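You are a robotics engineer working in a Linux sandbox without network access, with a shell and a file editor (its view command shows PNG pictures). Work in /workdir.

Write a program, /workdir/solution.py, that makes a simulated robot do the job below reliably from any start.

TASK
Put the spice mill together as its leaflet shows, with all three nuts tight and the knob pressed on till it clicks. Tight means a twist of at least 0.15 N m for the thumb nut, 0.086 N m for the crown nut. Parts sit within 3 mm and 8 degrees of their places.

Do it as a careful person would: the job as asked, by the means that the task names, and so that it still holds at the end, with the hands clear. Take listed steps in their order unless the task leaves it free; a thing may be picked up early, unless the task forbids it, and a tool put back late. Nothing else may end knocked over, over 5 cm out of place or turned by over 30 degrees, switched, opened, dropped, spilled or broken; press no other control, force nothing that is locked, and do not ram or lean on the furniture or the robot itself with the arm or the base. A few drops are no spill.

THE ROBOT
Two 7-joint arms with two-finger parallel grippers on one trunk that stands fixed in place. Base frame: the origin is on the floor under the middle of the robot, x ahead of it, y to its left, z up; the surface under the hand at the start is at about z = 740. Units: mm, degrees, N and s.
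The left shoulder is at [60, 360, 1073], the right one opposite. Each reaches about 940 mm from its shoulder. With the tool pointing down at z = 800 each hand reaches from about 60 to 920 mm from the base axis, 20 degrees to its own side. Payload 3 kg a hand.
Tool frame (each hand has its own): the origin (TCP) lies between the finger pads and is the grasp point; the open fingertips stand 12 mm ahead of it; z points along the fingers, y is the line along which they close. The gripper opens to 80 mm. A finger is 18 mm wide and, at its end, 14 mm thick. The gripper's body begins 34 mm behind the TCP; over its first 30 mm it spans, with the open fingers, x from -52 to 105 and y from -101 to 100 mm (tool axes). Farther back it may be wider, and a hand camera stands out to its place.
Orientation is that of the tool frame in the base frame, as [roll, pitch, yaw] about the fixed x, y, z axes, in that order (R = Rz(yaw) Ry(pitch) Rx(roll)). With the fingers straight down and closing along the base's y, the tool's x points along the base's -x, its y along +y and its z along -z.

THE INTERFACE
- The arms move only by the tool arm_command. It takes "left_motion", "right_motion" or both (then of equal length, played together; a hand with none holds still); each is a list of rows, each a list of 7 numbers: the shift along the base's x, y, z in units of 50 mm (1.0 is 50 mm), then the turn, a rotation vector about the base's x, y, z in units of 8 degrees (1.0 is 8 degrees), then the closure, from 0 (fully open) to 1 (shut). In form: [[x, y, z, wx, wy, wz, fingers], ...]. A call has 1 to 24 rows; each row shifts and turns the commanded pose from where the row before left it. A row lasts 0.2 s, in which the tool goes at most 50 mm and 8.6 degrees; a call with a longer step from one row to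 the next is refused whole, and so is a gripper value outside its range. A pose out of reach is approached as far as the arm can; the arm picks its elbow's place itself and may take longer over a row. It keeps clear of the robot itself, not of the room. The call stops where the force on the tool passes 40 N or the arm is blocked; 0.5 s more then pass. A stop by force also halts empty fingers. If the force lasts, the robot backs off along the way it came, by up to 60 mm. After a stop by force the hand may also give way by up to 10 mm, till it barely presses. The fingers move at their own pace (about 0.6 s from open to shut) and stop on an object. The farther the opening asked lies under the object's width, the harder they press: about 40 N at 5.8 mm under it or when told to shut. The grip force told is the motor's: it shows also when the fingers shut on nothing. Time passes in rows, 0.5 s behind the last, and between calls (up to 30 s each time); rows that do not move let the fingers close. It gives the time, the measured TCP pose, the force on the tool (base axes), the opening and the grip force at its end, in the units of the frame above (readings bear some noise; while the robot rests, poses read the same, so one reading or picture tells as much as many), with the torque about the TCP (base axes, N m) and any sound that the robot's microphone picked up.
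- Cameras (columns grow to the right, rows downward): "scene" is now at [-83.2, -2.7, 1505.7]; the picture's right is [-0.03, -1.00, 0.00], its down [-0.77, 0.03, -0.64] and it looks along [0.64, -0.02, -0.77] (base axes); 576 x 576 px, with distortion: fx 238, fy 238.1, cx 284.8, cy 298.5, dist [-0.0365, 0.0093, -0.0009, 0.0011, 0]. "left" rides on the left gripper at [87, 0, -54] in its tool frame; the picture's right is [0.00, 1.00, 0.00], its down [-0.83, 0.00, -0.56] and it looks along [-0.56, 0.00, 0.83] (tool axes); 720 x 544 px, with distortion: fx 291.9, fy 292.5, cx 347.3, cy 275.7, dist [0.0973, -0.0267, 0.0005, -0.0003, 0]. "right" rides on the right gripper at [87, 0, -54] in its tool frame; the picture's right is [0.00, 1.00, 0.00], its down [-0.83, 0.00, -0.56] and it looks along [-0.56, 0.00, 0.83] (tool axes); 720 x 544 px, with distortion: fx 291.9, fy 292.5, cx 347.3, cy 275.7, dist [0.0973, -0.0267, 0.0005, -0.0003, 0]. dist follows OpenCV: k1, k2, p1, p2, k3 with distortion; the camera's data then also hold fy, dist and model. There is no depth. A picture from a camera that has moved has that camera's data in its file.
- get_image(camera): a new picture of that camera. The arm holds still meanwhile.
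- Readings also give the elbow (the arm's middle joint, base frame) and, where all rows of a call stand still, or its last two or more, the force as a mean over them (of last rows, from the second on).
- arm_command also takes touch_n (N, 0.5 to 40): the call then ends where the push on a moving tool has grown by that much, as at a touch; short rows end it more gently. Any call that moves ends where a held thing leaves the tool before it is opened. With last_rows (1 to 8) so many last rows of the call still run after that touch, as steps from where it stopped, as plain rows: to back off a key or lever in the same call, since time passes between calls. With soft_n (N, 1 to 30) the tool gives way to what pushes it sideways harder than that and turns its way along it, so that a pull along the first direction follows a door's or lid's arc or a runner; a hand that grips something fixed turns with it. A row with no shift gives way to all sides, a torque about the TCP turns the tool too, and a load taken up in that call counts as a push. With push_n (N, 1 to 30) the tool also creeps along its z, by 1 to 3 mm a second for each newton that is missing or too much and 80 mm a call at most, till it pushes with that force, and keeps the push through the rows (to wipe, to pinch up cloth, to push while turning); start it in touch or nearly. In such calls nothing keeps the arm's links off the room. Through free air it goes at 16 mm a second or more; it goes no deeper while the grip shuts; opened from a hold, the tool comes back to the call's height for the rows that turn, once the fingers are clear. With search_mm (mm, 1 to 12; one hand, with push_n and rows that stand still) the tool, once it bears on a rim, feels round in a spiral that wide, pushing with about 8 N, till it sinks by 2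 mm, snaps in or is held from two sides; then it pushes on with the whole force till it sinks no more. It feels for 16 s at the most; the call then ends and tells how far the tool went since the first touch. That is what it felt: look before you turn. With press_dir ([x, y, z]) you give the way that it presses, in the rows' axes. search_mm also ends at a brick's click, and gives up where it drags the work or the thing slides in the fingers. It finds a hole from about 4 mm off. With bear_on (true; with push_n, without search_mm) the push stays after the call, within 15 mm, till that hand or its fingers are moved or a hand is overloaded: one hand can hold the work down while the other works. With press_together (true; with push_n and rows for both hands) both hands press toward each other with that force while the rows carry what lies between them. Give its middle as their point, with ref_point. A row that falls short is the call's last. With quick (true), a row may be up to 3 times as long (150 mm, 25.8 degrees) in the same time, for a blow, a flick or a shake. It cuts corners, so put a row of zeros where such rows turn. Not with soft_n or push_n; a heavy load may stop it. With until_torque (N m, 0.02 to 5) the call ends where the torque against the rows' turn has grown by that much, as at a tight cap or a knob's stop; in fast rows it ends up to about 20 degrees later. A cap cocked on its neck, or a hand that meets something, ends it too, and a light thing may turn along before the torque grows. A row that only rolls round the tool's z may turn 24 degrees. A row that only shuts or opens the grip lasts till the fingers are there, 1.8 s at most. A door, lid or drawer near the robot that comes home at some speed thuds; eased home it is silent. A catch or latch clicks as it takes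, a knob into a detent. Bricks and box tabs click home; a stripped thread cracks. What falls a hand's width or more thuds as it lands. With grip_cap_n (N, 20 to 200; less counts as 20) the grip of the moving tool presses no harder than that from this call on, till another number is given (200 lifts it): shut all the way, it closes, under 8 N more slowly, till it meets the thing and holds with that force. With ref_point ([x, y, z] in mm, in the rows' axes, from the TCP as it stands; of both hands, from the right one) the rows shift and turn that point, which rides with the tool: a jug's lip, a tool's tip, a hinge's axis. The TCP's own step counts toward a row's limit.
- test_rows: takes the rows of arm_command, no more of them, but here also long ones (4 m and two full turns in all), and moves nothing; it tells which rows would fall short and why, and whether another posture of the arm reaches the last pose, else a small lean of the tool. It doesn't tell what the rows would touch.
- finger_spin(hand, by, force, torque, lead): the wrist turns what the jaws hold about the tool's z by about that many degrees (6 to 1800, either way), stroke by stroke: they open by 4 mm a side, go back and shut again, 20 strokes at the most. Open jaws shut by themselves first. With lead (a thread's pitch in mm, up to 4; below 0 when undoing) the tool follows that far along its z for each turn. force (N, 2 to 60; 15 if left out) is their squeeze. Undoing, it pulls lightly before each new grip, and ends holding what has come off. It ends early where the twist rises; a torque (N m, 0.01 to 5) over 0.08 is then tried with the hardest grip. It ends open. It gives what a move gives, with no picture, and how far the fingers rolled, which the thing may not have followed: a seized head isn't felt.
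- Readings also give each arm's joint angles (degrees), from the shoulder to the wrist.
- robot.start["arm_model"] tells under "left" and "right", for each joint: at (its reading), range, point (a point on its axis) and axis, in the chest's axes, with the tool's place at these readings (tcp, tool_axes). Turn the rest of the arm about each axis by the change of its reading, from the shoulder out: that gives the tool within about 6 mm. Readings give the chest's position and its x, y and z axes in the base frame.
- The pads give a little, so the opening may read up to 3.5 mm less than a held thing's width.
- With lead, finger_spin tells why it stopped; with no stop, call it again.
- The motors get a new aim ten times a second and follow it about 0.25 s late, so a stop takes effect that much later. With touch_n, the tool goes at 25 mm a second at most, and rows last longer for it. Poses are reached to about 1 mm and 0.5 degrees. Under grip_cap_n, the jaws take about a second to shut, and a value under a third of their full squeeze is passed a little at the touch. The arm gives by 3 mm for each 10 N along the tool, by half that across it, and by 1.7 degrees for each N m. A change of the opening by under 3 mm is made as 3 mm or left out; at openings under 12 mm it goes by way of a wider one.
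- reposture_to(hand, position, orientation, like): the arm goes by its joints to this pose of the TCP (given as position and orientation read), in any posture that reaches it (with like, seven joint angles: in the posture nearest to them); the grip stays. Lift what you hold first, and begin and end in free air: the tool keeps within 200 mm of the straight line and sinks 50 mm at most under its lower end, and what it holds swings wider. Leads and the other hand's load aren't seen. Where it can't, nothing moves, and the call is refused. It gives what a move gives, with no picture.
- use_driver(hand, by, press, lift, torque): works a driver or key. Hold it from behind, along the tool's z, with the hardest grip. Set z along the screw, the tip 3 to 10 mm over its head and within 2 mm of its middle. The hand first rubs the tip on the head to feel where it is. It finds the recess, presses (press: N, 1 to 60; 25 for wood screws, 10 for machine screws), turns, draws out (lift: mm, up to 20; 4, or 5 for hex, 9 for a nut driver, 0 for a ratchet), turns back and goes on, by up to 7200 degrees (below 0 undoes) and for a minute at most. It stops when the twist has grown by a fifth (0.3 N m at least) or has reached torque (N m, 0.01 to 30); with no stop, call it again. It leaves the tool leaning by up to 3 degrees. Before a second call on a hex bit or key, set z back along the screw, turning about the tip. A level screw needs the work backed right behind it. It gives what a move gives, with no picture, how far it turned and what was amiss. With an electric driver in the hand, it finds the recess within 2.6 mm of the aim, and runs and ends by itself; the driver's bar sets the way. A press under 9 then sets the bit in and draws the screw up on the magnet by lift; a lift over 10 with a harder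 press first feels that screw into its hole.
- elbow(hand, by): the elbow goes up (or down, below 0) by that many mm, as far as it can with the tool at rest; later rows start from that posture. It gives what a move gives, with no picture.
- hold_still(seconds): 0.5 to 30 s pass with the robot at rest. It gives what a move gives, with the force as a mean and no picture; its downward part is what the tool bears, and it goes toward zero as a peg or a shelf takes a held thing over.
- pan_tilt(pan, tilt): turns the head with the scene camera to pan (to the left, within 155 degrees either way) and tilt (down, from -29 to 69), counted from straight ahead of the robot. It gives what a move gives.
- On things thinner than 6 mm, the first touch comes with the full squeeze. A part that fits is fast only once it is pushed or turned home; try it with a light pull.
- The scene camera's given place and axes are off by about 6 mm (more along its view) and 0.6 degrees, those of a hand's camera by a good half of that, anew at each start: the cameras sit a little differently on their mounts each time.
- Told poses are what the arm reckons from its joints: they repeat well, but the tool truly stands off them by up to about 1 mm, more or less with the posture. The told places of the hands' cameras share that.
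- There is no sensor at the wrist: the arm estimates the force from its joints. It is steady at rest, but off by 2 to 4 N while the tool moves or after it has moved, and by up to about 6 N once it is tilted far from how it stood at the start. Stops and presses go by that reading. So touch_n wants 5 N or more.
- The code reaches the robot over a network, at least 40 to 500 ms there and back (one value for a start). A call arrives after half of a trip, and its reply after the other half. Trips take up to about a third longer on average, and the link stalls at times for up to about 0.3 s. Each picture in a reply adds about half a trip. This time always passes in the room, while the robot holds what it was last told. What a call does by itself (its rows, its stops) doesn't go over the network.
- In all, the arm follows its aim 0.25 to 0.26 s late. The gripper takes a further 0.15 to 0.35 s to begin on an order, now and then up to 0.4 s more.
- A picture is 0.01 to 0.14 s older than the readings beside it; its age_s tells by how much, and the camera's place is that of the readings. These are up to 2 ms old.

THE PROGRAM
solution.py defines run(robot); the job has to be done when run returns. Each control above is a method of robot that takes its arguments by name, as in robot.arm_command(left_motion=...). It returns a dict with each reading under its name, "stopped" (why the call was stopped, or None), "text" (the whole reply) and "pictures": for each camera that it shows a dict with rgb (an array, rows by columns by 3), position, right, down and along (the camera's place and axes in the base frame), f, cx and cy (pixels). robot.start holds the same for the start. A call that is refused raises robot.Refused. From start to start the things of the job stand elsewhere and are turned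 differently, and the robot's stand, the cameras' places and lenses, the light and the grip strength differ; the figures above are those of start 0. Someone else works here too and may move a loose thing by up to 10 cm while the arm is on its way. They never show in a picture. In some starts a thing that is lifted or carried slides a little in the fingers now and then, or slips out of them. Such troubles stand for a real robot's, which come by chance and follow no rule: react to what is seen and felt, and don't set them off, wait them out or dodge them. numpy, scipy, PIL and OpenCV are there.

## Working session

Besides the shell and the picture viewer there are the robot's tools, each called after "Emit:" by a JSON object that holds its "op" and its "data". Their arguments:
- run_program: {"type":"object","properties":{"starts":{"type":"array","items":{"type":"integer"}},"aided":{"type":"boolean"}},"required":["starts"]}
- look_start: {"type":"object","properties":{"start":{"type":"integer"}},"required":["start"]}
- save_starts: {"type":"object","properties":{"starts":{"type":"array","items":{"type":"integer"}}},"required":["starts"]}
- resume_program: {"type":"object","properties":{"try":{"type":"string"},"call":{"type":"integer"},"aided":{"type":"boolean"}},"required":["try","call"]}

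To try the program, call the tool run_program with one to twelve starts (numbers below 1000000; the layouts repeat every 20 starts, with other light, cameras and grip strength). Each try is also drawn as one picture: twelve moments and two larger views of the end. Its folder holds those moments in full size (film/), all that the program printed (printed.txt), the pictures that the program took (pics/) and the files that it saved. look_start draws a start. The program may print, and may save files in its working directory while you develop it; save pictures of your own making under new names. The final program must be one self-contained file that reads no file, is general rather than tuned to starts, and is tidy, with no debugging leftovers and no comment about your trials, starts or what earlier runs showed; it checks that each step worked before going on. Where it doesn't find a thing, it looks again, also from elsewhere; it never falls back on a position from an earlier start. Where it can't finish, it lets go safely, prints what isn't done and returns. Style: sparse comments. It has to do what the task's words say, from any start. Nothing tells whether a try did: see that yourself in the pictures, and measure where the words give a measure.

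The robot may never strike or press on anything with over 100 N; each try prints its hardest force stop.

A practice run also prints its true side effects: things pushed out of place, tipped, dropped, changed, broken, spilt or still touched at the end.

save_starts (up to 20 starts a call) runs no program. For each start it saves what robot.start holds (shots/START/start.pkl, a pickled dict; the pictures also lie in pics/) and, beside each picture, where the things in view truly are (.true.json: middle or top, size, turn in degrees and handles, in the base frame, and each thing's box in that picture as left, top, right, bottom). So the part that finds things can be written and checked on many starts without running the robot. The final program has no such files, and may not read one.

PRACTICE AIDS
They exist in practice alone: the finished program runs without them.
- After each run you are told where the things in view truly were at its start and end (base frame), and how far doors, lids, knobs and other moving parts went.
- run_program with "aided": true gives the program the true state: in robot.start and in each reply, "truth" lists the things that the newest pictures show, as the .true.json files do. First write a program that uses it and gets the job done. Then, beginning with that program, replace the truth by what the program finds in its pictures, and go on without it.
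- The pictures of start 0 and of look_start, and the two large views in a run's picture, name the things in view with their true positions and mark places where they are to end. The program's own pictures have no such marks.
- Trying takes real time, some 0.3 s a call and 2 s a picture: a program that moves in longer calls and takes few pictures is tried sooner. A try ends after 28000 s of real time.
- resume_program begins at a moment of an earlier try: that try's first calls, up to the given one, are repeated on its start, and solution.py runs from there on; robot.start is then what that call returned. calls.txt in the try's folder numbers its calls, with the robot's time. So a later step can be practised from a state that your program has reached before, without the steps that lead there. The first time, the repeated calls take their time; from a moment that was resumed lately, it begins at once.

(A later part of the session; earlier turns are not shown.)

```bash
cd /workdir && cat src/a_shapes.py src/b_vision.py
```

```text
"""Assembles the spice mill in the order of its leaflet. Units: mm, degrees, N."""
import collections
import functools
import heapq
import itertools

import cv2
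import numpy as np
from scipy.spatial.transform import Rotation

TABLE = 740.0
UP = np.array([0.0, 0.0, 1.0])


class Failed(Exception):
    """A step did not work."""


class Undone(Failed):
    """The step before has to be done again."""


# ---------------------------------------------------------------- poses

def frame(position=(0, 0, 0), rotation=None):
    pose = np.eye(4)
    pose[:3, 3] = position
    if rotation is not None:
        pose[:3, :3] = rotation
    return pose


def shift(x=0.0, y=0.0, z=0.0):
    return frame((x, y, z))


def turn(x=0.0, y=0.0, z=0.0):
    return frame(rotation=Rotation.from_rotvec([x, y, z], degrees=True).as_matrix())


def standing(x, y, yaw=0.0, height=0.0):
    return shift(x, y, TABLE + height) @ turn(z=yaw)


def inverse(pose):
    return frame(-pose[:3, :3].T @ pose[:3, 3], pose[:3, :3].T)


def apply(pose, points):
    return np.asarray(points, float) @ pose[:3, :3].T + pose[:3, 3]


def spot(pose):
    return pose[:3, 3].copy()


def bearing(vector):
    return float(np.degrees(np.arctan2(vector[1], vector[0])))


def yaw_of(pose):
    return bearing(pose[:3, 0])


def facing(tool):
    return bearing(tool[:3, 1]) - 90


def tilt_of(pose):
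    return float(np.degrees(np.arccos(np.clip(pose[2, 2], -1, 1))))


def fallen(pose):
    return tilt_of(pose) > 45


def lies(pose):
    return 45 < tilt_of(pose) < 135


def heading(angle):
    return np.array([np.cos(np.radians(angle)), np.sin(np.radians(angle)), 0.0])


def wrap(angle, period=360.0):
    return (angle + period / 2) % period - period / 2


def norm(vector):
    return float(np.linalg.norm(vector))


def apart(a, b):
    return norm(a[:2, 3] - b[:2, 3])


def rotation_between(a, b):
    return Rotation.from_matrix(b[:3, :3] @ a[:3, :3].T).as_rotvec(degrees=True)


def raised(pose, by):
    return shift(z=by) @ pose


def rolled(pose, by):
    return frame(spot(pose)) @ turn(z=by) @ frame(rotation=pose[:3, :3])


def lean_of(tool):
    return 180 - tilt_of(tool)


def tool_at(position, yaw, pitch=0.0):
    """The camera looks toward yaw; a positive pitch swings the fingers that way too."""
    return frame(position) @ turn(z=yaw) @ turn(y=180 - pitch)


# ---------------------------------------------------------------- shapes

class Block:
    def __init__(self, x0, x1, y0, y1, z0, z1):
        self.low, self.high = np.sort([[x0, y0, z0], [x1, y1, z1]], axis=0).astype(float)

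    def distance(self, points):
        out = np.maximum(self.low - points, points - self.high)
        return np.linalg.norm(np.maximum(out, 0), axis=-1) + np.minimum(out.max(-1), 0)

    def skin(self, step):
        lines = [np.linspace(a, b, int(np.ceil((b - a) / step)) + 1) for a, b in zip(self.low, self.high)]
        points = np.stack(np.meshgrid(*lines), -1).reshape(-1, 3)
        return points[self.distance(points) > -0.01]


class Round:
    def __init__(self, z0, z1, r0, r1=None, at=(0, 0), outline=False):
        self.z0, self.z1, self.r0, self.r1 = z0, z1, r0, r0 if r1 is None else r1
        self.at, self.outline = np.array(at, float), outline

    def distance(self, points):
        z = points[..., 2]
        radial = np.linalg.norm(points[..., :2] - self.at, axis=-1) - np.interp(z, [self.z0, self.z1], [self.r0, self.r1])
        axial = np.maximum(self.z0 - z, z - self.z1)
        return np.hypot(np.maximum(radial, 0), np.maximum(axial, 0)) + np.minimum(np.maximum(radial, axial), 0)

    def skin(self, step):
        shares = np.linspace(0, 1, int(np.ceil((self.z1 - self.z0) / step)) + 1)
        rings = [(self.r0 + (self.r1 - self.r0) * s, self.z0 + (self.z1 - self.z0) * s) for s in shares]
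        return np.vstack([circle(r, z, max(6, int(6.3 * r / step)), self.at)[:, :3] for r, z in rings])

    def silhouette(self, eye, most):
        away = eye[:2] - self.at
        slope = (self.r1 - self.r0) / (self.z1 - self.z0)
        cosine = (self.r0 + slope * (eye[2] - self.z0)) / max(norm(away), 1e-6)
        if abs(cosine) > 0.95:
            return []
        sides = [heading(bearing(away) + s * np.degrees(np.arccos(cosine)))[:2] for s in (1, -1)]
        count = int(np.clip((self.z1 - self.z0) / 1.5, 3, most))
        return [line([*(self.at + u * self.r0), self.z0], [*(self.at + u * self.r1), self.z1], count) for u in sides]


def line(a, b, count=10):
    """Edge samples, each a point and its tangent."""
    a, b = np.array(a, float), np.array(b, float)
    shares = (np.arange(count)[:, None] + 0.75) / (count + 0.5)
    return np.hstack([a + (b - a) * shares, np.tile((b - a) / norm(b - a), (count, 1))])


def circle(radius, z, count=32, at=(0, 0)):
    a = np.linspace(0, 2 * np.pi, count, endpoint=False)
    return np.column_stack([at[0] + radius * np.cos(a), at[1] + radius * np.sin(a), z + 0 * a, -np.sin(a), np.cos(a), 0 * a])


def chain(corners, z, step):
    return np.vstack([line([*a, z], [*b, z], max(3, int(norm(np.subtract(a, b)) / step)))
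                      for a, b in zip(corners, corners[1:])])


def rectangle(x0, x1, y0, y1, z, step):
    return chain([(x0, y0), (x1, y0), (x1, y1), (x0, y1), (x0, y0)], z, step)


def both_ends(edges):
    return np.vstack([edges, edges * [-1, -1, 1, -1, -1, 1]])


class Shape:
    """Solids for hiding and collisions, edges for fitting; period is its symmetry about z (0: round).
    Crests are rounded edges, with the solid on their left: they show only in outline."""

    def __init__(self, solids, edges=(), voids=(), period=0, underside=(), crests=()):
        self.solids, self.voids, self.period, self.underside, self.crests = solids, voids, period, underside, crests
        self.edges = np.vstack(edges) if len(edges) else np.zeros((0, 6))
        self.skin = np.vstack([s.skin(8) for s in solids])
        self.low, self.high = self.skin.min(0), self.skin.max(0)
        self.middle, self.height = (self.low + self.high) / 2, self.high[2]
        self.radius = np.linalg.norm(self.skin[:, :2], axis=1).max()

    def distance(self, points):
        distance = np.min([s.distance(points) for s in self.solids], axis=0)
        for void in self.voids:
            distance = np.maximum(distance, -void.distance(points))
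        return distance

    def contour(self, pose, eye):
        eye = apply(inverse(pose), eye)
        rounds = [s for s in self.solids if isinstance(s, Round) and (s.outline or lies(pose))]
        sides = [e for s in rounds for e in s.silhouette(eye, 36 if lies(pose) else 14)]
        crests = [e[np.cross(eye - e[:, :3], e[:, 3:])[:, 2] < 0] for e in self.crests]
        return np.vstack([self.edges, *sides, *crests, *(self.underside if fallen(pose) else ())])

    def span(self, pose):
        """The heights of its lowest and its highest point."""
        heights = apply(pose, np.vstack([s.skin(3) for s in self.solids]))[:, 2]
        return heights.min(), heights.max()


def bored(height, radius, bore):
    return Shape([Round(0, height, radius, outline=height > 10)], [circle(radius - 0.15, height, 36), circle(bore, height, 24)],
                 [Round(-1, height + 1, bore)], underside=[circle(radius - 0.15, 0, 36), circle(bore, 0, 24)])


LID = 78.0
BUSH = 64.0
TIP = 152.0
STUDS = ((58.3, -58.3), (-58.3, 58.3))
CRANK_THROW = 70.2

SHAPES = {
    'box': Shape(
        [Block(-85, 85, -85, 85, 0, 10), Block(-70, 70, -70, 70, 10, 70), Block(-76, 76, -76, 76, 70, LID)]
        + [Round(LID, 96, 3, at=s, outline=True) for s in STUDS],
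        [rectangle(-76, 76, -76, 76, LID, 6), rectangle(-85, 85, -85, 85, 10, 14),
         both_ends(chain([(-23.1, 4.2), (-23.1, 23.1), (23.1, 23.1), (23.1, 4.2)], LID, 3)),
         both_ends(chain([(23.1, 4.2), (29.2, 4.2), (29.2, -4.2), (23.1, -4.2)], LID, 2)),
         circle(7.5, BUSH, 20), circle(4.5, BUSH, 14)],
        [Block(-23.1, 23.1, -23.1, 23.1, 70, 80), Block(-29.2, 29.2, -4.2, 4.2, 70, 80),
         Block(-17, 17, -17, 17, 60, 72), Block(-30.3, 30.3, -71, 36, 10, 48)], period=180),
    'drawer': Shape(
        [Block(-29, 29, 0, 100, 0, 35), Block(-32, 32, -8, 0, 0, 39.5), Block(-9, 9, -29, -8, 10, 28)],
        [chain([(32, 0), (32, -8), (-32, -8), (-32, 0)], 39.5, 3)] + [line((x, 2, 0), (x, 100, 0), 14) for x in (-28.7, 28.7)],
        [Block(-25, 25, 4, 96, 4, 40)], period=360,
        underside=[rectangle(-32, 32, -8, 0, 0, 4), line((-29, 100, 0), (29, 100, 0))]
        + [line((s * x, y, 0), (s * x, y, 35)) for x, y in ((32, -8), (32, 0), (29, 100)) for s in (1, -1)],
        crests=[chain([(29, 2), (29, 99.7), (-29, 99.7), (-29, 2)], 35, 4), rectangle(25, -25, 4, 96, 35, 5)]),
    'drawer knob': Shape([Round(0, 8, 3, outline=True), Round(8, 19, 9.5, outline=True)], [circle(9.5, 8, 24), circle(9.5, 19, 24)]),
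    'block': Shape([Block(-30, 30, -30, 30, 0, 22)], [rectangle(-30, 30, -30, 30, 22, 4)], period=90),
    'spindle': Shape(
        [Round(0, 16, 4.2, outline=True), Round(16, 18, 7.5), Round(18, 84, 4.5, outline=True),
         Block(-3.2, 3.2, -3.2, 3.2, 84, 92), Round(92, 103, 2.9, outline=True)],
        [circle(7.5, 18, 24)], period=90, underside=[circle(7.5, 16, 20), circle(4.2, 0, 10), circle(2.9, 103, 8), circle(4.5, 84, 10)]),
    'square': Shape(
        [Block(-3.2, 3.2, -3.2, 3.2, 85, 92), Round(92, 103, 2.9, outline=True)],
        [rectangle(-3.2, 3.2, -3.2, 3.2, 92, 0.8)]
        + [line((x, y, 85.5), (x, y, 92), 7) for x in (-3.2, 3.2) for y in (-3.2, 3.2)], period=90),
    'cone': Shape([Round(0, 6, 14.9), Round(6, 20, 14.9, 11.5, outline=True)],
                  [circle(11.5, 20, 36), circle(4.75, 20, 24), circle(14.9, 0, 20)], [Round(-1, 21, 4.75)],
                  underside=[circle(14.9, 0, 21), circle(4.75, 0, 24)]),
    'ring': Shape(
        [Round(0, 16, 22.3), Block(-28.1, 28.1, -3.55, 3.55, 0, 8)],
        [circle(22.2, 16, 44), circle(16.65, 16, 36),
         both_ends(chain([(22.5, 3.55), (28.1, 3.55), (28.1, -3.55), (22.5, -3.55)], 7.8, 1.2))],
        [Round(-1, 17, 16.65)], period=180,
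        underside=[circle(22.2, 0, 44), circle(16.65, 0, 36),
                   both_ends(chain([(22.5, 3.55), (28.1, 3.55), (28.1, -3.55), (22.5, -3.55)], 0.2, 1.2))]),
    'spacer': bored(20, 8, 4.7),
    'hopper': Shape(
        [Round(0, 3, 34), Round(3, 34, 26, 43.6), Block(-93.4, 93.4, -10.9, 10.9, 0, 3.4),
         Block(-40, 40, -6, 6, 30, 36), Round(30, 42, 10.5)],
        [circle(43.6, 34.2, 44), circle(40.5, 34.2, 36), circle(10.5, 41.8, 24), circle(4.85, 41.8, 20),
         both_ends(chain([(46, 10.9), (93.4, 10.9), (93.4, -10.9), (46, -10.9)], 3.4, 3.5)),
         both_ends(circle(3.9, 3.4, 12, (82.5, 0))),
         both_ends(line((13, 6, 36), (38, 6, 36), 7)), both_ends(line((13, -6, 36), (38, -6, 36), 7))],
        [Round(3, 34.1, 23, 40.5)], period=180),
    'thumb nut': Shape([Round(0, 4, 6), Round(4, 14, 12.2, outline=True)], [circle(12.1, 14, 36), circle(2.8, 14, 20)],
                       underside=[circle(12.1, 4, 36), circle(6, 0, 28), circle(2.8, 0, 20)]),
    'washer': bored(5, 11, 4.7),
    'collar': bored(8, 18.8, 4.75),
    'crank': Shape(
        [Block(-10, 82, -9, 9, 0, 8), Round(8, 20, 3, at=(CRANK_THROW, 0), outline=True)],
        [rectangle(-10, 82, -9, 9, 7.8, 2.5), rectangle(-3.5, 3.5, -3.5, 3.5, 8, 1.4)], period=360,
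        underside=[rectangle(-10, 82, -9, 9, 0.2, 2.5), rectangle(-3.5, 3.5, -3.5, 3.5, 0, 1.4)]
        + [line((x, y, 0), (x, y, 8), 4) for x in (-10, 82) for y in (-9, 9)]),
    'crown nut': Shape([Round(0, 12, 11.4, outline=True), Round(12, 16, 10.5, 8.5), Round(16, 19, 8.5, 3)],
                       [circle(11.3, 12, 40), circle(11.4, 0, 24)], underside=[circle(2.8, 0, 16)]),
    'knob': Shape(
        [Round(0, 13, 9.3, outline=True), Round(13, 18, 9.3, 13, outline=True),
         Round(18, 29, 13, outline=True), Round(29, 34, 13, 7.6, outline=True)],
        [circle(9.2, 0, 20), circle(3, 0, 10), circle(9.3, 13, 16), circle(13, 29, 20), circle(7.6, 34, 16)],
        underside=[circle(13, 18, 20)]),
}


WRIST = Shape([Round(-70, -35, 45, 75), Round(-35, 70, 75)])
FAR = 30.0


def gap(a, pose_a, b, pose_b):
    """The distance between two shapes, counted up to FAR."""
    least = FAR
    for one, other, relative in ((a, b, inverse(pose_b) @ pose_a), (b, a, inverse(pose_a) @ pose_b)):
        points = apply(relative, one.skin)
        points = points[((points > other.low - FAR) & (points < other.high + FAR)).all(1)]
        if len(points):
            least = min(least, float(other.distance(points).min()))
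    return least


@functools.lru_cache(None)
def hand_shape(width):
    """The gripper in its tool frame: z runs along the fingers."""
    w = width / 2
    fingers = [b for s in (1, -1) for b in (
        Block(-9, 9, s * w, s * (w + 14), -5, 12), Block(-9.5, 9.5, s * (w + 9), s * (w + 21), -15, -5),
        Block(-10.5, 10.5, s * (w + 12), s * (w + 27), -34, -15))]
    return Shape(fingers + [
        Block(-21, 21, -101, 101, -105, -34), Block(-53, -21, -17, 17, -82, -43), Block(21, 75, -6, 6, -97, -70),
        Block(73, 110, -16, 16, -84, -47), Round(-250, -105, 47)])


# ---------------------------------------------------------------- fitting shapes to pictures

MARCH = np.concatenate([[1.0, 1.8, 2.8, 4.0], np.arange(6.0, 130.0, 3.0)])
GAIN = np.float32(10000)


def edge_tensor(image, blur):
    gx, gy = (cv2.Sobel(image, cv2.CV_32F, *order, scale=0.125) for order in ((1, 0), (0, 1)))
    return cv2.GaussianBlur(np.dstack([cv2.transform(t, np.ones((1, 3))) for t in (gx * gx, gx * gy, gy * gy)]), (0, 0), blur)


class View:
    """One picture of a hand's camera; hiders are (shape, pose) that stand in the way."""

    def __init__(self, picture, arm):
        self.picture, self.arm, self.tool = picture, arm, arm.pose
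        self.hand = [(hand_shape(round(arm.width)), self.tool)]
        self.hiders = []
        self.told = frame(picture['position'], np.column_stack([picture['right'], picture['down'], picture['along']]))
        self.pose = self.told @ arm.mount
        self.size = np.array(picture['rgb'].shape[1::-1])
        image = cv2.GaussianBlur(np.log(picture['rgb'].astype(np.float32) + 25), (0, 0), 0.7)
        self.image = (image * GAIN).astype(np.uint16)
        self.floor = 0.025 + 2 * float(np.median(np.linalg.norm(np.diff(image[::4], axis=1), axis=2)))

    def pixels(self, points):
        p = (points - self.pose[:3, 3]) @ self.pose[:3, :3]
        depth = np.maximum(p[..., 2], 1.0)
        x, y = np.clip(p[..., 0] / depth, -1.7, 1.7), np.clip(p[..., 1] / depth, -1.4, 1.4)
        k1, k2, p1, p2, k3 = self.picture['dist']
        r2 = x * x + y * y
        r = np.minimum(r2, 2.6)
        radial = 1 + r * (k1 + r * (k2 + r * k3))
        u = self.picture['f'] * (x * radial + 2 * p1 * x * y + p2 * (r2 + 2 * x * x)) + self.picture['cx']
        v = self.picture['fy'] * (y * radial + p1 * (r2 + 2 * y * y) + 2 * p2 * x * y) + self.picture['cy']
        return np.stack([u, v], -1)

    def within(self, pixels):
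        return ((pixels > 4) & (pixels < self.size - 5)).all(-1)

    def sample(self, pixels, image=None):
        image = self.image if image is None else image
        flat = pixels.reshape(-1, 2).astype(np.float32)
        if not len(flat):
            return np.zeros((*pixels.shape[:-1], image.shape[2]), np.float32)
        padded = np.resize(flat, (-(-len(flat) // 512) * 512, 2)).reshape(-1, 512, 2)
        values = cv2.remap(image, padded, None, cv2.INTER_LINEAR, borderMode=cv2.BORDER_REPLICATE)
        values = values.reshape(-1, image.shape[2])[:len(flat)].reshape(*pixels.shape[:-1], image.shape[2])
        return values / GAIN if image is self.image else values

    def scale(self, point):
        """Millimetres per pixel at a point."""
        return max(float((point - spot(self.pose)) @ self.pose[:3, 2]), 30.0) / self.picture['f']

    def wood(self):
        """The table's colour in this picture."""
        points = np.stack(np.meshgrid(np.arange(350, 800, 8), np.arange(-380, 300, 8), [TABLE]), -1).reshape(-1, 3)
        pixels = self.pixels(points)
        pixels = pixels[self.within(pixels)]
        colours = self.sample(pixels[self.mask()[tuple(pixels.astype(int).T[::-1])] > 0])
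        return np.median(colours if len(colours) else self.image.reshape(-1, 3) / GAIN, axis=0)

    def tint(self, colours):
        return (colours - self.wood) @ np.float32([[1, -0.5, 1 / 3], [0, 1, 1 / 3], [-1, -0.5, 1 / 3]])

    def mask(self):
        """1 at the pixels that neither the hand nor a hider covers."""
        mask = np.pad(np.ones(self.size[::-1] - 24, np.uint8), 12)
        for shape, pose in self.hand + self.hiders:
            for solid in shape.solids:
                points = apply(pose, solid.skin(12))
                points = points[(points - spot(self.pose)) @ self.pose[:3, 2] > 15]
                if len(points) > 2:
                    hull = cv2.convexHull(self.pixels(points).astype(np.int32))
                    cv2.fillConvexPoly(mask, hull, 0)
                    cv2.polylines(mask, [hull], True, 0, int(np.clip(8 / self.scale(points.mean(0)), 4, 30)))
        return mask

    def sees(self, points, own=None):
        eye = spot(self.pose)
        rays = eye - points
        length = np.linalg.norm(rays, axis=1, keepdims=True)
        rays = rays / length
        seen = self.within(self.pixels(points))
        if own is not None:
            shape, pose = own
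            seen &= shape.distance(apply(inverse(pose), points[:, None] + MARCH[:, None] * rays[:, None])).min(1) > -0.45
        shares = np.linspace(0, 1, 40)[:, None]
        for shape, pose in self.hand + self.hiders:
            local, local_eye = apply(inverse(pose), points), apply(inverse(pose), eye)
            way = (local_eye - local) / length
            ends = (np.stack([shape.low - 1, shape.high + 1])[:, None] - local) / np.where(way == 0, 1e-9, way)
            near = np.maximum(ends.min(0).max(1), 1.5)
            far = np.minimum(ends.max(0).min(1), length[:, 0] - 32)
            hit = seen & (far > near)
            if hit.any():
                steps = near[hit, None, None] + shares * (far - near)[hit, None, None]
                seen[hit] = shape.distance(local[hit, None] + steps * way[hit, None]).min(1) > 0.3
        return seen

    def edges(self, shape, pose):
        """The shape's edge samples that show in this picture, in the shape's frame."""
        edges = shape.contour(pose, spot(self.pose))
        return edges[self.sees(apply(pose, edges[:, :3]), (shape, pose))]

    def normals(self, points, tangents):
        pixels = self.pixels(points)
        along = self.pixels(points + 0.1 * tangents) - pixels
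        along /= np.linalg.norm(along, axis=-1, keepdims=True) + 1e-9
        return pixels, np.stack([-along[..., 1], along[..., 0]], -1)

    def strength(self, pixels, normals, blur):
        """From 0 to 1: how clearly an edge with these normals runs through these pixels."""
        corners = np.clip([pixels.reshape(-1, 2).min(0) - 14, pixels.reshape(-1, 2).max(0) + 14], [[0], [8]], self.size - [[8], [0]])
        (left, top), (right, bottom) = corners.astype(int)
        tensor = edge_tensor(self.image[top:bottom, left:right] / GAIN, blur)
        xx, xy, yy = np.moveaxis(self.sample(pixels - (left, top), tensor), -1, 0)
        across = xx * normals[..., 0] ** 2 + 2 * xy * normals[..., 0] * normals[..., 1] + yy * normals[..., 1] ** 2
        across, along = np.sqrt(np.maximum(across, 0)), np.sqrt(np.maximum(xx + yy - across, 0))
        return np.maximum(across - along, 0) / (across + 2 * self.floor) * self.within(pixels)

    def snap(self, pixels, normals, reach):
        """The offset along each normal to the nearest clear edge, and a weight for it."""
        offsets = np.arange(-reach - 1, reach + 1.01, 0.5)
        along = normals[:, None, ::-1] * [1, -1]
        track = pixels[:, None] + offsets[:, None] * normals[:, None]
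        profile = sum(self.sample(track + k * along) for k in (-1, 0, 1)) / 3
        slope, offsets = np.linalg.norm(profile[:, 2:] - profile[:, :-2], axis=2), offsets[1:-1]
        peak = (slope[:, 1:-1] >= slope[:, :-2]) & (slope[:, 1:-1] >= slope[:, 2:])
        best = np.argmax(peak * slope[:, 1:-1] * np.exp(-0.5 * (offsets[1:-1] / (0.7 * reach)) ** 2), 1)
        rows = np.arange(len(best))
        a, b, c = (slope[rows, best + k] for k in range(3))
        found = offsets[best + 1] + 0.5 * np.clip(0.5 * (a - c) / (a - 2 * b + c - 1e-9), -1, 1)
        return found, peak[rows, best] * np.clip((b - 0.5 * self.floor) / (1.5 * self.floor), 0, 1)


def rate(views, shape, pose, moves, blur):
    """The edge score of the shape after each of the moves, which are poses in its own frame."""
    total, count = np.zeros(len(moves)), 0
    poses = pose @ np.asarray(moves)
    for view in views:
        edges = view.edges(shape, pose)
        if len(edges) < 8:
            continue
        points = edges[:, :3] @ poses[:, :3, :3].transpose(0, 2, 1) + poses[:, None, :3, 3]
        tangents = edges[:, 3:] @ poses[:, :3, :3].transpose(0, 2, 1)
        total += view.strength(*view.normals(points, tangents), blur).sum(1)
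        count += len(edges)
    return total / max(count, 40)


def sweep(views, shape, pose, reach, step, yaws=(0,), axes=np.eye(3)[:2]):
    """The best pose on a grid along two axes and over the yaws, with its score."""
    offsets = np.arange(-np.floor(reach / step), np.floor(reach / step) + 1) * step
    grid = np.array([a * axes[0] + b * axes[1] for a in offsets for b in offsets if np.hypot(a, b) <= reach + step / 2])
    blur = round(float(np.clip(0.5 * step / min(v.scale(spot(pose)) for v in views), 0.6, 4)) * 2) / 2
    best = (-1.0, pose)
    for yaw in yaws:
        pivot = apply(pose, shape.middle)
        start = frame(pivot) @ turn(z=yaw) @ frame(-pivot) @ pose
        moves = np.tile(np.eye(4), (len(grid), 1, 1))
        moves[:, :3, 3] = grid @ start[:3, :3]
        scores = rate(views, shape, start, moves, blur)
        if scores.max() > best[0]:
            best = (float(scores.max()), start @ moves[scores.argmax()])
    return best[1], best[0]


UPRIGHT = (20, 20, 0.7, 0.01, 0.01, 20)


def refine(views, shape, pose, spread, axes=np.eye(3), pivot=(0, 0, 0), reaches=(3, 2, 1.5, 1.5), mount=False):
    """Fits the pose to the edges. spread holds the prior's three shifts and turns along axes; with mount, the
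    camera's seat is fitted too. Returns the pose and the share of the edge samples that found their edge."""
    weight = 1 / np.square([*spread] + ([3, 3, 3, 0.4, 0.4, 0.4] if mount else []))
    total, support = np.zeros(len(weight)), 0.0
    for reach in reaches:
        centre = apply(pose, pivot)
        rows, gaps, trust = [], [], []
        for view in views:
            edges = view.edges(shape, pose)
            if not len(edges):
                continue
            points = apply(pose, edges[:, :3])
            pixels, normals = view.normals(points, edges[:, 3:] @ pose[:3, :3].T)
            found, clear = view.snap(pixels, normals, reach)
            pull = np.column_stack([((view.pixels(points + 0.1 * e) - pixels) * normals).sum(1) * 10 for e in np.eye(3)])
            row = [pull @ axes, np.radians(np.cross(points - centre, pull)) @ axes]
            if mount:
                row += [-pull @ view.pose[:3, :3], -np.radians(np.cross(points - spot(view.pose), pull)) @ view.pose[:3, :3]]
            rows.append(np.hstack(row))
            gaps.append(found)
            trust.append(clear)
        if sum(map(len, rows)) < 12:
            return pose, 0.0
        rows, gaps, trust = np.vstack(rows), np.concatenate(gaps), np.concatenate(trust)
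        step = np.zeros(len(weight))
        for _ in range(6):
            w = trust / (1 + ((gaps - rows @ step) / (reach / 3)) ** 2)
            step = np.linalg.solve(rows.T @ (rows * w[:, None]) + np.diag(weight), rows.T @ (w * gaps) - weight * total)
        total += step
        support = float((trust * (abs(gaps - rows @ step) < 0.9)).sum() / max(len(trust), 30))
        pose = frame(centre + axes @ step[:3]) @ turn(*(axes @ step[3:6])) @ frame(-centre) @ pose
        if mount:
            for view in views:
                view.pose = view.pose @ frame(step[6:9]) @ turn(*step[9:])
    return pose, support
```

```bash
cd /workdir && cat src/c_arm.py src/d_bench.py src/e_chart.py
```

```text
# ---------------------------------------------------------------- one arm

SHOULDERS = {'left': np.array([60.0, 360.0, 1073.0]), 'right': np.array([60.0, -360.0, 1073.0])}
OPEN = 80.0


class Arm:
    def __init__(self, robot, side):
        self.robot, self.side = robot, side
        self.sign = 1 if side == 'left' else -1
        self.shoulder = SHOULDERS[side]
        self.reading = robot.start
        self.aim = self.pose
        self.rest = tool_at([400, 560 * self.sign, TABLE + 280], 0)
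        self.opening = OPEN
        self.mount = np.eye(4)
        self.stopped = None
        self.other = None
        self.load = self.grasp = self.hold = self.sight = self.origin = None
        self.parked = self.clicked = False

    @property
    def pose(self):
        rotation = Rotation.from_euler('xyz', self.reading[self.side + '_orientation'], degrees=True)
        return frame(self.reading[self.side + '_position'], rotation.as_matrix())

    @property
    def force(self):
        return np.array(self.reading[self.side + '_contact_force'], float)

    @property
    def torque(self):
        return np.array(self.reading[self.side + '_ft_torque'], float)

    @property
    def width(self):
        return float(self.reading[self.side + '_grip_width'])

    def wrist_angle(self, pose):
        """The turn of the last joint, about; it ranges from -209 to 119."""
        wrist = spot(pose) - 150 * pose[:3, 2]
        return wrap(self.sign * (facing(pose) - bearing(wrist - self.shoulder)) + 45) - 45

    def wrist(self, pose):
        along = pose[:3, 2]
        flange = spot(pose) - 207 * along
        inward = self.shoulder - flange
        inward -= (inward @ along) * along
        return flange + 88 * inward / norm(inward)

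    def reaches(self, pose, margin=8.0, roll=0.0):
        stretch = self.wrist(pose) - self.shoulder
        return (norm(stretch[:2]) > 238 + margin and norm(stretch) < 712 - margin
                and abs(self.wrist_angle(pose) + 45) + roll < 160 - min(margin, 8))

    def strain(self, pose):
        """How awkward the pose is: a twisted wrist, a stretched arm, fingers that point back at the robot."""
        backward = max(-pose[:3, 2] @ heading(bearing(spot(pose) - self.shoulder)), 0)
        return abs(self.wrist_angle(pose) + 30) / 40 + norm(self.wrist(pose) - self.shoulder) / 150 + 12 * backward

    def rows(self, start, poses):
        steps = [[*((spot(b) - spot(a)) / 50), *(rotation_between(a, b) / 8)] for a, b in zip([start] + poses, poses)]
        return [[0.0 if abs(v) < 1e-6 else float(v) for v in step] + [1 - self.opening / OPEN] for step in steps]

    def call(self, name, **arguments):
        self.reading = self.other.reading = getattr(self.robot, name)(**arguments)
        self.stopped = self.reading['stopped']
        self.clicked |= any(line.startswith('heard') and 'thud' not in line for line in self.reading['text'].splitlines())
        if self.stopped:
            self.other.aim = self.other.pose

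    def play(self, poses, opening=None, **options):
        """Runs through the poses, a row each. Returns whether it got to the end."""
        if opening is not None:
            self.opening = float(np.clip(opening, 0, OPEN))
        for first in range(0, len(poses), 24):
            batch = poses[first:first + 24]
            self.call('arm_command', **{self.side + '_motion': self.rows(self.aim, batch)}, **options)
            self.aim, self.parked = batch[-1], False
            short = self.side + ' hand out of reach' in self.reading['text']
            if self.stopped or short or 'push_n' in options or 'soft_n' in options:
                self.aim = self.pose
            if self.stopped or short:
                return False
        return True

    def way(self, start, goal, step=45.0):
        """Poses from start to goal in a straight line, the wrist turning the way that its joint allows."""
        yaws = [facing(start), facing(goal)]
        swing = wrap(bearing(spot(goal) - self.shoulder) - bearing(spot(start) - self.shoulder))
        about = self.sign * (self.wrist_angle(goal) - self.wrist_angle(start)) + swing
        yaw = about + wrap(yaws[1] - yaws[0] - about)
        leans = [turn(z=-y) @ frame(rotation=p[:3, :3]) for y, p in zip(yaws, (start, goal))]
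        lean = rotation_between(*leans)
        travel = spot(goal) - spot(start)
        count = int(max(1, np.ceil(norm(travel) / step), np.ceil((abs(yaw) + norm(lean)) / 8.2)))
        return [frame(spot(start) + travel * s) @ turn(z=yaws[0] + yaw * s) @ turn(*(lean * s)) @ leans[0]
                for s in np.arange(1, count + 1) / count]

    def move(self, *goals, step=45.0, opening=None, **options):
        poses, start = [], self.aim
        for goal in goals:
            poses += self.way(start, goal, step)
            start = goal
        return self.play(poses, opening, **options)

    def slide(self, offset, **options):
        return self.move(frame(offset) @ self.aim, **options)

    def ease(self, goal, touch):
        """Goes to goal by touch. The force is read roughly, so a stop counts only where another try gets no farther."""
        for trial in range(7):
            before = spot(self.pose)
            if self.move(goal, step=3, touch_n=touch + lean_of(goal) / 10 + 1.5 * trial):
                return True
            if self.load:
                self.check_grip()
            if norm(spot(self.pose) - before) < 1.5:
                break
        return norm(spot(self.pose) - spot(goal)) < 1.2

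    def settle(self, goal, within=0.25, tries=5):
        """Works off what joint friction leaves of the way to goal, sideways and in the turn."""
        for _ in range(tries):
            gap, twist = spot(goal) - spot(self.pose), rotation_between(self.pose, goal)
            if norm(gap[:2]) < within and abs(gap[2]) < 0.8 and norm(twist) < 0.4:
                break
            twist = np.clip(twist, -2, 2) * (0.7 if norm(twist) > 0.25 else 0)
            aim = frame(spot(self.aim) + 0.8 * np.clip(gap, -3, 3)) @ turn(*twist) @ frame(rotation=self.aim[:3, :3])
            self.play([aim, aim])

    def grip(self, opening, **options):
        self.play([self.aim], opening, **options)
        for _ in range(3):
            width = self.width
            self.play([self.aim])
            if abs(self.width - width) < 0.3:
                break
        return self.width

    def check_grip(self):
        if self.width < self.grasp.span / 2:
            raise Failed('the %s has left the fingers' % self.load.name)

    def rolls(self, start, by):
        return [rolled(start, by * share) for share in np.linspace(0, 1, int(abs(by) / 22) + 2)[1:]]

    def regrip(self, opening, drop, roll, cap):
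        """Opens, sinks, rolls back and shuts again."""
        poses = [self.aim, raised(self.aim, -drop)]
        poses += self.rolls(poses[-1], roll)
        self.opening = opening
        rows = self.rows(self.aim, poses) + [[0.0] * 6 + [1.0]]
        self.call('arm_command', **{self.side + '_motion': rows}, grip_cap_n=cap)
        self.aim, self.opening = self.pose if self.stopped else poses[-1], 0.0

    def square_elbow(self):
        """Brings the elbow back over the line from shoulder to wrist, which it leaves bit by bit."""
        across = heading(bearing(self.wrist(self.pose) - self.shoulder) + 90)
        if abs((self.reading[self.side + '_elbow'] - self.shoulder) @ across) > 45:
            self.call('elbow', hand=self.side, by=200)
            if self.stopped:
                self.aim = self.pose

    def reposture(self, goal):
        like = [-self.sign * bearing(spot(goal) - self.shoulder), 0, 0, 130, 0, 55, self.wrist_angle(goal)]
        angles = Rotation.from_matrix(goal[:3, :3]).as_euler('xyz', degrees=True)
        self.call('reposture_to', hand=self.side, position=spot(goal).tolist(), orientation=angles.tolist(), like=like)
        self.aim = self.pose

    def view(self):
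        return View(self.robot.get_image(camera=self.side)['pictures'][self.side], self)


# ---------------------------------------------------------------- the table and what stands on it

class Thing:
    def __init__(self, name, pose, shape=None):
        self.name, self.pose, self.shape = name, pose, shape or SHAPES[name]
        self.seat = None
        self.caught = False

    @property
    def middle(self):
        return apply(self.pose, self.shape.middle)

    @property
    def top(self):
        return self.shape.span(self.pose)[1] - TABLE

    def found_at(self, pose):
        """Takes over a measured pose; the height of a thing at rest is known better than it shows."""
        rise = pose[2, 3] - self.pose[2, 3]
        self.pose = pose if self.caught or abs(rise) > 3.5 else raised(pose, -rise)


class Bench:
    """Knows where things are and moves the arms among them."""

    CRUISE = TIP + 16

    def __init__(self, robot):
        self.robot = robot
        self.arms = [Arm(robot, 'left'), Arm(robot, 'right')]
        self.arms[0].other, self.arms[1].other = self.arms[::-1]
        self.things, self.fixtures = [], []
        self.targets, self.slides = {}, collections.Counter()

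    def named(self, name):
        return [t for t in self.things if t.name == name]

    def loose(self, name):
        things = [t for t in self.named(name) if t.seat is None]
        if not things:
            raise Failed('the %s is not to be seen' % name)
        return things[0]

    def fitted(self, name):
        return next((t for t in self.named(name) if t.seat is not None), None)

    @property
    def box(self):
        return self.loose('box')

    @property
    def mill(self):
        return [self.box] + [t for t in self.things if t.seat is not None]

    @property
    def movable(self):
        return [t for t in self.things if t.seat is None and t.name not in ('box', 'block') and (t.name != 'spindle' or fallen(t.pose))]

    def forget(self, thing):
        self.things = [t for t in self.things if t is not thing]

    def set_box(self, pose):
        self.box.pose = pose
        for thing in self.mill[1:]:
            thing.pose = pose @ thing.seat

    def obstacles(self, skip=()):
        held = [arm.load for arm in self.arms]
        return [t for t in self.things + self.fixtures if t not in skip and t not in held]

    def room(self, shape, pose, skip=()):
        return min([FAR] + [gap(shape, pose, t.shape, t.pose) for t in self.obstacles(skip)
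                            if apart(pose, t.pose) < norm(shape.high - shape.low) + t.shape.radius + 2 * FAR])

    def clearance(self, arm, tool, opening, skip=()):
        """The distance of hand and wrist from everything else; only the fingers may come near the table."""
        hand, wrist = hand_shape(round(opening)), arm.wrist(tool)
        bulk = apply(tool, hand.skin[hand.skin[:, 2] < -30])
        return min(bulk[:, 2].min() - TABLE + 2, wrist[2] - 65 - TABLE,
                   self.room(hand, tool, skip), self.room(WRIST, frame(wrist), skip))

    def lowest(self, arm, tool):
        points = [apply(tool, hand_shape(round(arm.opening)).skin)]
        if arm.load:
            points.append(apply(tool @ arm.hold, arm.load.shape.skin))
        return np.vstack(points)[:, 2].min() - TABLE

    def passable(self, arm, poses, margin):
        return all((arm.reaches(p, -4) or apart(p, arm.aim) < 45) and self.clearance(arm, p, arm.opening) > margin
                   and (not arm.load or self.room(arm.load.shape, p @ arm.hold) > margin) for p in poses)

    def route(self, arm, goal):
        """Corner poses of a free way to goal: up, across and down."""
        start = arm.aim
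        floor = max(start[2, 3], goal[2, 3])
        if apart(start, goal) > 70:
            floor = max([floor] + [p[2, 3] + self.CRUISE - self.lowest(arm, p) for p in (start, goal)])
        for margin, back, lift in itertools.product((15, 6), (0, 60, 140), (0, 30, 70, 120)):
            ends = [raised(p, floor + lift - p[2, 3]) for p in (start, goal)]
            inner = [frame(back * heading(bearing(arm.shoulder - spot(p)))) @ p for p in ends] if back else []
            corners = [ends[0], *inner, ends[1]]
            if self.passable(arm, [p for a, b in zip(corners, corners[1:]) for p in arm.way(a, b, 30)][:-1], margin):
                return corners + [goal]
        raise Failed('there is no free way for the %s hand' % arm.side)

    def travel(self, arm, goal, opening=None, alone=True):
        if alone:
            self.park(arm.other)
        if opening is not None:
            arm.opening = opening
        arm.square_elbow()
        if arm.move(*self.route(arm, goal)):
            return
        if not arm.stopped:
            self.trace(arm, 'REPOSTURE %s' % arm.reading[arm.side + '_joint angles'])
            arm.move(raised(arm.aim, max(arm.rest[2, 3] - arm.aim[2, 3], 0)))
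            if self.lowest(arm, arm.aim) > self.CRUISE:
                arm.reposture(arm.rest)
        if arm.stopped or not arm.move(*self.route(arm, goal)):
            raise Failed('the %s hand was stopped on its way (%s)' % (arm.side, arm.stopped or 'out of reach'))

    def rise(self, arm):
        """Lifts the hand clear of everything."""
        height = self.CRUISE + 10 - self.lowest(arm, arm.aim)
        if height > 0:
            arm.slide([0, 0, height], step=25)

    def park(self, arm):
        if not arm.parked:
            self.travel(arm, arm.rest, alone=False)
            arm.parked = True

    def vantage(self, arm, tool, heights, rolls=(0,)):
        """The first free pose above the tool pose from which its place can be seen."""
        for back, height, roll in itertools.product((0, 35, 70), heights, rolls):
            pose = frame(back * heading(bearing(arm.shoulder - spot(tool)))) @ rolled(raised(tool, height), roll)
            if arm.reaches(pose, 4) and self.passable(arm, [pose], 10):
                return pose
        return None

    def looks(self, arm, tool, heights, side_heights=None):
        """A picture of the tool pose's place from straight above it and, with side_heights, one from another side first."""
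        side = 1 if wrap(yaw_of(arm.aim) - yaw_of(tool)) > 0 else -1
        views = []
        for choice, rolls in ((side_heights, (70 * side, -70 * side, 45 * side, -45 * side, 0)), (heights, (0,))):
            if choice:
                pose = self.vantage(arm, tool, choice, rolls)
                if pose is None:
                    raise Failed('there is no place to look from')
                self.travel(arm, pose)
                views.append(arm.view())
        return views

    def hide(self, views, target, skip=()):
        """Tells the views what may stand between them and the target."""
        for view in views:
            view.hiders = [(t.shape, t.pose) for t in self.things
                           if t is not target and t not in skip and t not in [a.load for a in self.arms]]
            if view.arm.load and view.arm.load is not target:
                view.hiders.append((view.arm.load.shape, view.tool @ view.arm.hold))
        return views


# ---------------------------------------------------------------- maps of the table

# colours as against the table's, in logarithms: red over blue, green over both, brightness
TINTS = {
    'box': (-0.21, -0.045, -0.2), 'drawer': (0.3, 0.19, -0.25), 'block': (0, 0.06, 0.22), 'knob': (0.02, 0.06, 0.22),
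    'cone': (-0.55, -0.01, -0.1), 'ring': (-0.53, -0.01, 0.25), 'crown nut': (-0.52, -0.01, 0.25), 'spindle': (-0.45, 0, 0.1),
    'spacer': (0.31, 0.19, -0.14), 'thumb nut': (0.42, 0.27, -0.03), 'collar': (0.34, -0.06, -0.2),
    'washer': (-0.48, 0.02, 0.6), 'hopper': (-0.63, 0.11, -0.45), 'crank': (-0.67, 0.12, -0.23),
}
GLARE = 5.5
MARKS = {'drawer': Shape([Block(-6, 6, -26, -16, 15, 28)])}


def likeness(tint, name):
    return np.exp(-0.5 * np.square((tint - np.float32(TINTS[name])) / np.float32([0.17, 0.05, 0.3])).sum(-1))


def top_face(shape, pose):
    """Points just under the surface that shows from above."""
    skin = apply(pose, shape.skin)
    step = max(1.5, norm(shape.high - shape.low) / 70)
    lines = [np.arange(b, a, -step) for a, b in zip(skin.min(0), skin.max(0))]
    columns = np.stack(np.meshgrid(*lines, indexing='ij'), -1).reshape(-1, len(lines[2]), 3)
    inside = shape.distance(apply(inverse(pose), columns)) < -1.2
    points = columns[np.arange(len(columns)), inside.argmax(1)][inside.any(1)]
    return points[np.random.default_rng(0).permutation(len(points))[:40]]


class Chart:
    """Maps of a part of the table from above, merged from several views."""

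    STEP = 2.0
    TURNS = 12
    BORDER = 64

    def __init__(self, views, low=(260, -600), high=(1060, 600), free=1):
        self.views, self.low, self.free = views, np.array(low, float), free
        lines = [np.arange(a, b, self.STEP) for a, b in zip(low, high)]
        self.grid = np.stack(np.meshgrid(*lines, [TABLE], indexing='ij'), -1)[:, :, 0].astype(np.float32)
        self.masks = [view.mask() for view in views]
        self.levels = {}

    def layers(self, height):
        """Each view's image of the level plane at this height, and how well it shows each cell."""
        coarse = cv2.resize(self.grid, None, fx=0.25, fy=0.25, interpolation=cv2.INTER_AREA) + height * UP
        size = self.grid.shape[1::-1]
        for view, mask in zip(self.views, self.masks):
            pixels = cv2.resize(view.pixels(coarse).astype(np.float32), size)
            rays = spot(view.pose) - coarse
            steep = cv2.resize((rays[..., 2] / np.linalg.norm(rays, axis=2)).astype(np.float32) ** 4, size)
            yield (view, cv2.remap(view.image, pixels, None, cv2.INTER_LINEAR) / GAIN,
                   steep * cv2.remap(mask, pixels, None, cv2.INTER_NEAREST))

    def level(self, height):
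        """The tint of each cell and, for each direction of the normal, how clearly an edge runs through it."""
        if height not in self.levels:
            if len(self.levels) > 8:
                del self.levels[max(self.levels)]
            edges, tints = np.zeros((self.TURNS, *self.grid.shape[:2]), np.float32), np.zeros_like(self.grid)
            weights, shares = np.full((2, *self.grid.shape[:2]), 1e-6, np.float32)
            for view, image, weight in self.layers(height):
                x, y, w, h = cv2.boundingRect((weight > 0).astype(np.uint8))
                if min(w, h) < 3:
                    continue
                part = np.s_[y:y + h, x:x + w]
                yy, xy, xx = cv2.split(edge_tensor(image[part], 0.6))
                for k in range(self.TURNS // 2):
                    c, s = (float(v) for v in heading(180 * k / self.TURNS)[:2])
                    square = np.clip(xx * c * c + 2 * xy * c * s + yy * s * s, 0, xx + yy)
                    a, b = np.sqrt(square), np.sqrt(xx + yy - square)
                    clear = weight[part] * (a - b) / (np.maximum(a, b) + 2 * view.floor)
                    edges[k][part] += np.maximum(clear, 0)
                    edges[k + self.TURNS // 2][part] += np.maximum(-clear, 0)
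                share = weight[part] * np.where(image[part][..., 1] > GLARE, np.float32(0.1), 1)
                tints[part] += share[..., None] * view.tint(image[part])
                shares[part] += share
                weights += weight
            edges *= self.free * 255 / (weights + 0.05)
            border = [(self.BORDER, self.BORDER)] * 2
            self.levels[height] = (np.pad((tints / shares[..., None]).astype(np.float16), border + [(0, 0)]),
                                   np.pad(edges.astype(np.uint8), [(0, 0)] + border))
        return self.levels[height]

    def search(self, name, rest, count=4):
        """The best matches, as (score, pose), of a thing in this resting pose, turned about the vertical."""
        shape = SHAPES[name]
        eye = apply(inverse(rest), 2000 * UP)
        edges = shape.contour(rest, 2000 * UP)
        rays = (eye - edges[:, :3]) / 2000
        shown = shape.distance(edges[:, None, :3] + MARCH[:, None] * rays[:, None]).min(1) > -0.45
        edges = edges[shown & (abs(edges[:, 3:] @ rest[2, :3]) < 0.8)]
        points, tangents, face = apply(rest, edges[:, :3]), edges[:, 3:] @ rest[:3, :3].T, top_face(MARKS.get(name, shape), rest)
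        normals = np.degrees(np.arctan2(tangents[:, 1], tangents[:, 0])) + 90
        edge_maps = [self.level(3 * round(z / 3))[1] for z in points[:, 2]]
        likes = {z: likeness(self.level(z)[0], name) for z in set(6 * np.round(face[:, 2] / 6))}
        size = np.linalg.norm(points[:, :2], axis=1).max()
        rows, columns = self.grid.shape[:2]

        def mean(maps, samples, yaw):
            total = np.zeros((rows, columns), np.float32)
            for values, (i, j) in zip(maps, np.round(apply(turn(z=yaw), samples)[:, :2] / self.STEP).astype(int) + self.BORDER):
                cv2.accumulate(values[i:i + rows, j:j + columns], total)
            return total / len(samples)

        best, yaws = np.zeros((2, rows, columns), np.float32)
        period = shape.period if abs(rest[2, 2]) > 0.95 else 360
        for yaw in np.arange(0, max(period, 1), np.clip(260 / size, 2.5, 12)):
            turns = np.round((normals + yaw) * self.TURNS / 180).astype(int) % self.TURNS
            score = mean([m[k] for m, k in zip(edge_maps, turns)], points, yaw) / 255
            score *= np.sqrt(0.03 + mean([likes[6 * round(z / 6)] for z in face[:, 2]], face, yaw))
            yaws[score > best] = yaw
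            best = np.maximum(best, score)
        matches = []
        for _ in range(count):
            i, j = np.unravel_index(best.argmax(), best.shape)
            matches.append((float(best[i, j]), standing(*self.grid[i, j, :2], yaws[i, j]) @ rest))
            cv2.circle(best, (int(j), int(i)), int(max(size / 2, 14) / self.STEP), 0, -1)
        return matches


class Terrain:
    """Whatever else stands on the table, as a field of distances: a leaflet leans back, all else is taken as low."""

    STEP = 4.0

    def __init__(self, chart, things):
        odd, pale = np.full((2, *chart.grid.shape[:2]), np.nan, np.float32)
        for view, image, weight in chart.layers(0):
            tint = np.where(weight[..., None] > 0.03, view.tint(image), np.nan)
            odd = np.fmin(odd, np.linalg.norm(np.minimum(tint, [9, 9, 0.3]) / [0.25, 0.05, 0.35], axis=2))
            paper = ((tint[..., 0] < -0.3) & (tint[..., 2] > -0.15)).astype(np.uint8)
            pale = np.fmin(pale, np.where(weight > 0.03, cv2.morphologyEx(paper, cv2.MORPH_CLOSE, np.ones((3, 45))), np.nan))
        clutter = cv2.morphologyEx((odd > 1.6).astype(np.uint8), cv2.MORPH_OPEN, np.ones((3, 3)))
        edges = chart.level(6)[1].max(0)[chart.BORDER:-chart.BORDER, chart.BORDER:-chart.BORDER]
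        edges = cv2.morphologyEx((edges > 110).astype(np.uint8), cv2.MORPH_OPEN, np.ones((2, 2)))
        for thing, layer in itertools.product(things, (clutter, edges)):
            hull = cv2.convexHull(((apply(thing.pose, thing.shape.skin)[:, 1::-1] - chart.low[::-1]) / chart.STEP).astype(np.int32))
            cv2.fillConvexPoly(layer, hull, 0)
            cv2.polylines(layer, [hull], True, 0, int(min(18 + thing.shape.height / 2, 40)))
        heights = 30.0 * cv2.dilate(clutter, np.ones((3, 3)))
        sheet = cv2.morphologyEx((pale > 0).astype(np.uint8), cv2.MORPH_OPEN, np.ones((3, 40)))
        rows = np.flatnonzero((sheet * (abs(chart.grid[..., 1]) < 330)).sum(1) * chart.STEP > 130)
        if len(rows):
            columns = np.flatnonzero(sheet[rows[0]:rows[0] + 20].any(0))
            heights[rows[0] - 2:, max(columns[0] - 5, 0):columns[-1] + 6] = np.minimum(
                8 + 2 * chart.STEP * np.arange(len(heights) - rows[0] + 2), 275)[:, None]
        self.heights = heights[::2, ::2]
        self.free = 1 - cv2.dilate(edges | (heights > 0), np.ones((13, 13)))
        self.field = self.distances()
        self.low = np.array([*chart.low, 0.0])
        self.high = self.low + self.STEP * (np.array(self.field.shape) - 1)
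        self.skin, self.radius, self.height, self.middle = np.zeros((0, 3)), np.inf, 0.0, self.low

    def distances(self):
        flat = [self.STEP * np.minimum(cv2.distanceTransform((self.heights <= z).astype(np.uint8), cv2.DIST_L2, 5), 60)
                for z in np.arange(0, 320, self.STEP)]
        return np.dstack([np.min([np.hypot(flat[k - j], self.STEP * j) for j in range(min(k, 8) + 1)], axis=0).astype(np.uint8)
                          for k in range(len(flat))])

    def distance(self, points):
        cells = np.round((np.clip(points, self.low, self.high) - self.low) / self.STEP).astype(int)
        return self.field[tuple(np.moveaxis(cells, -1, 0))] - 2.0
```

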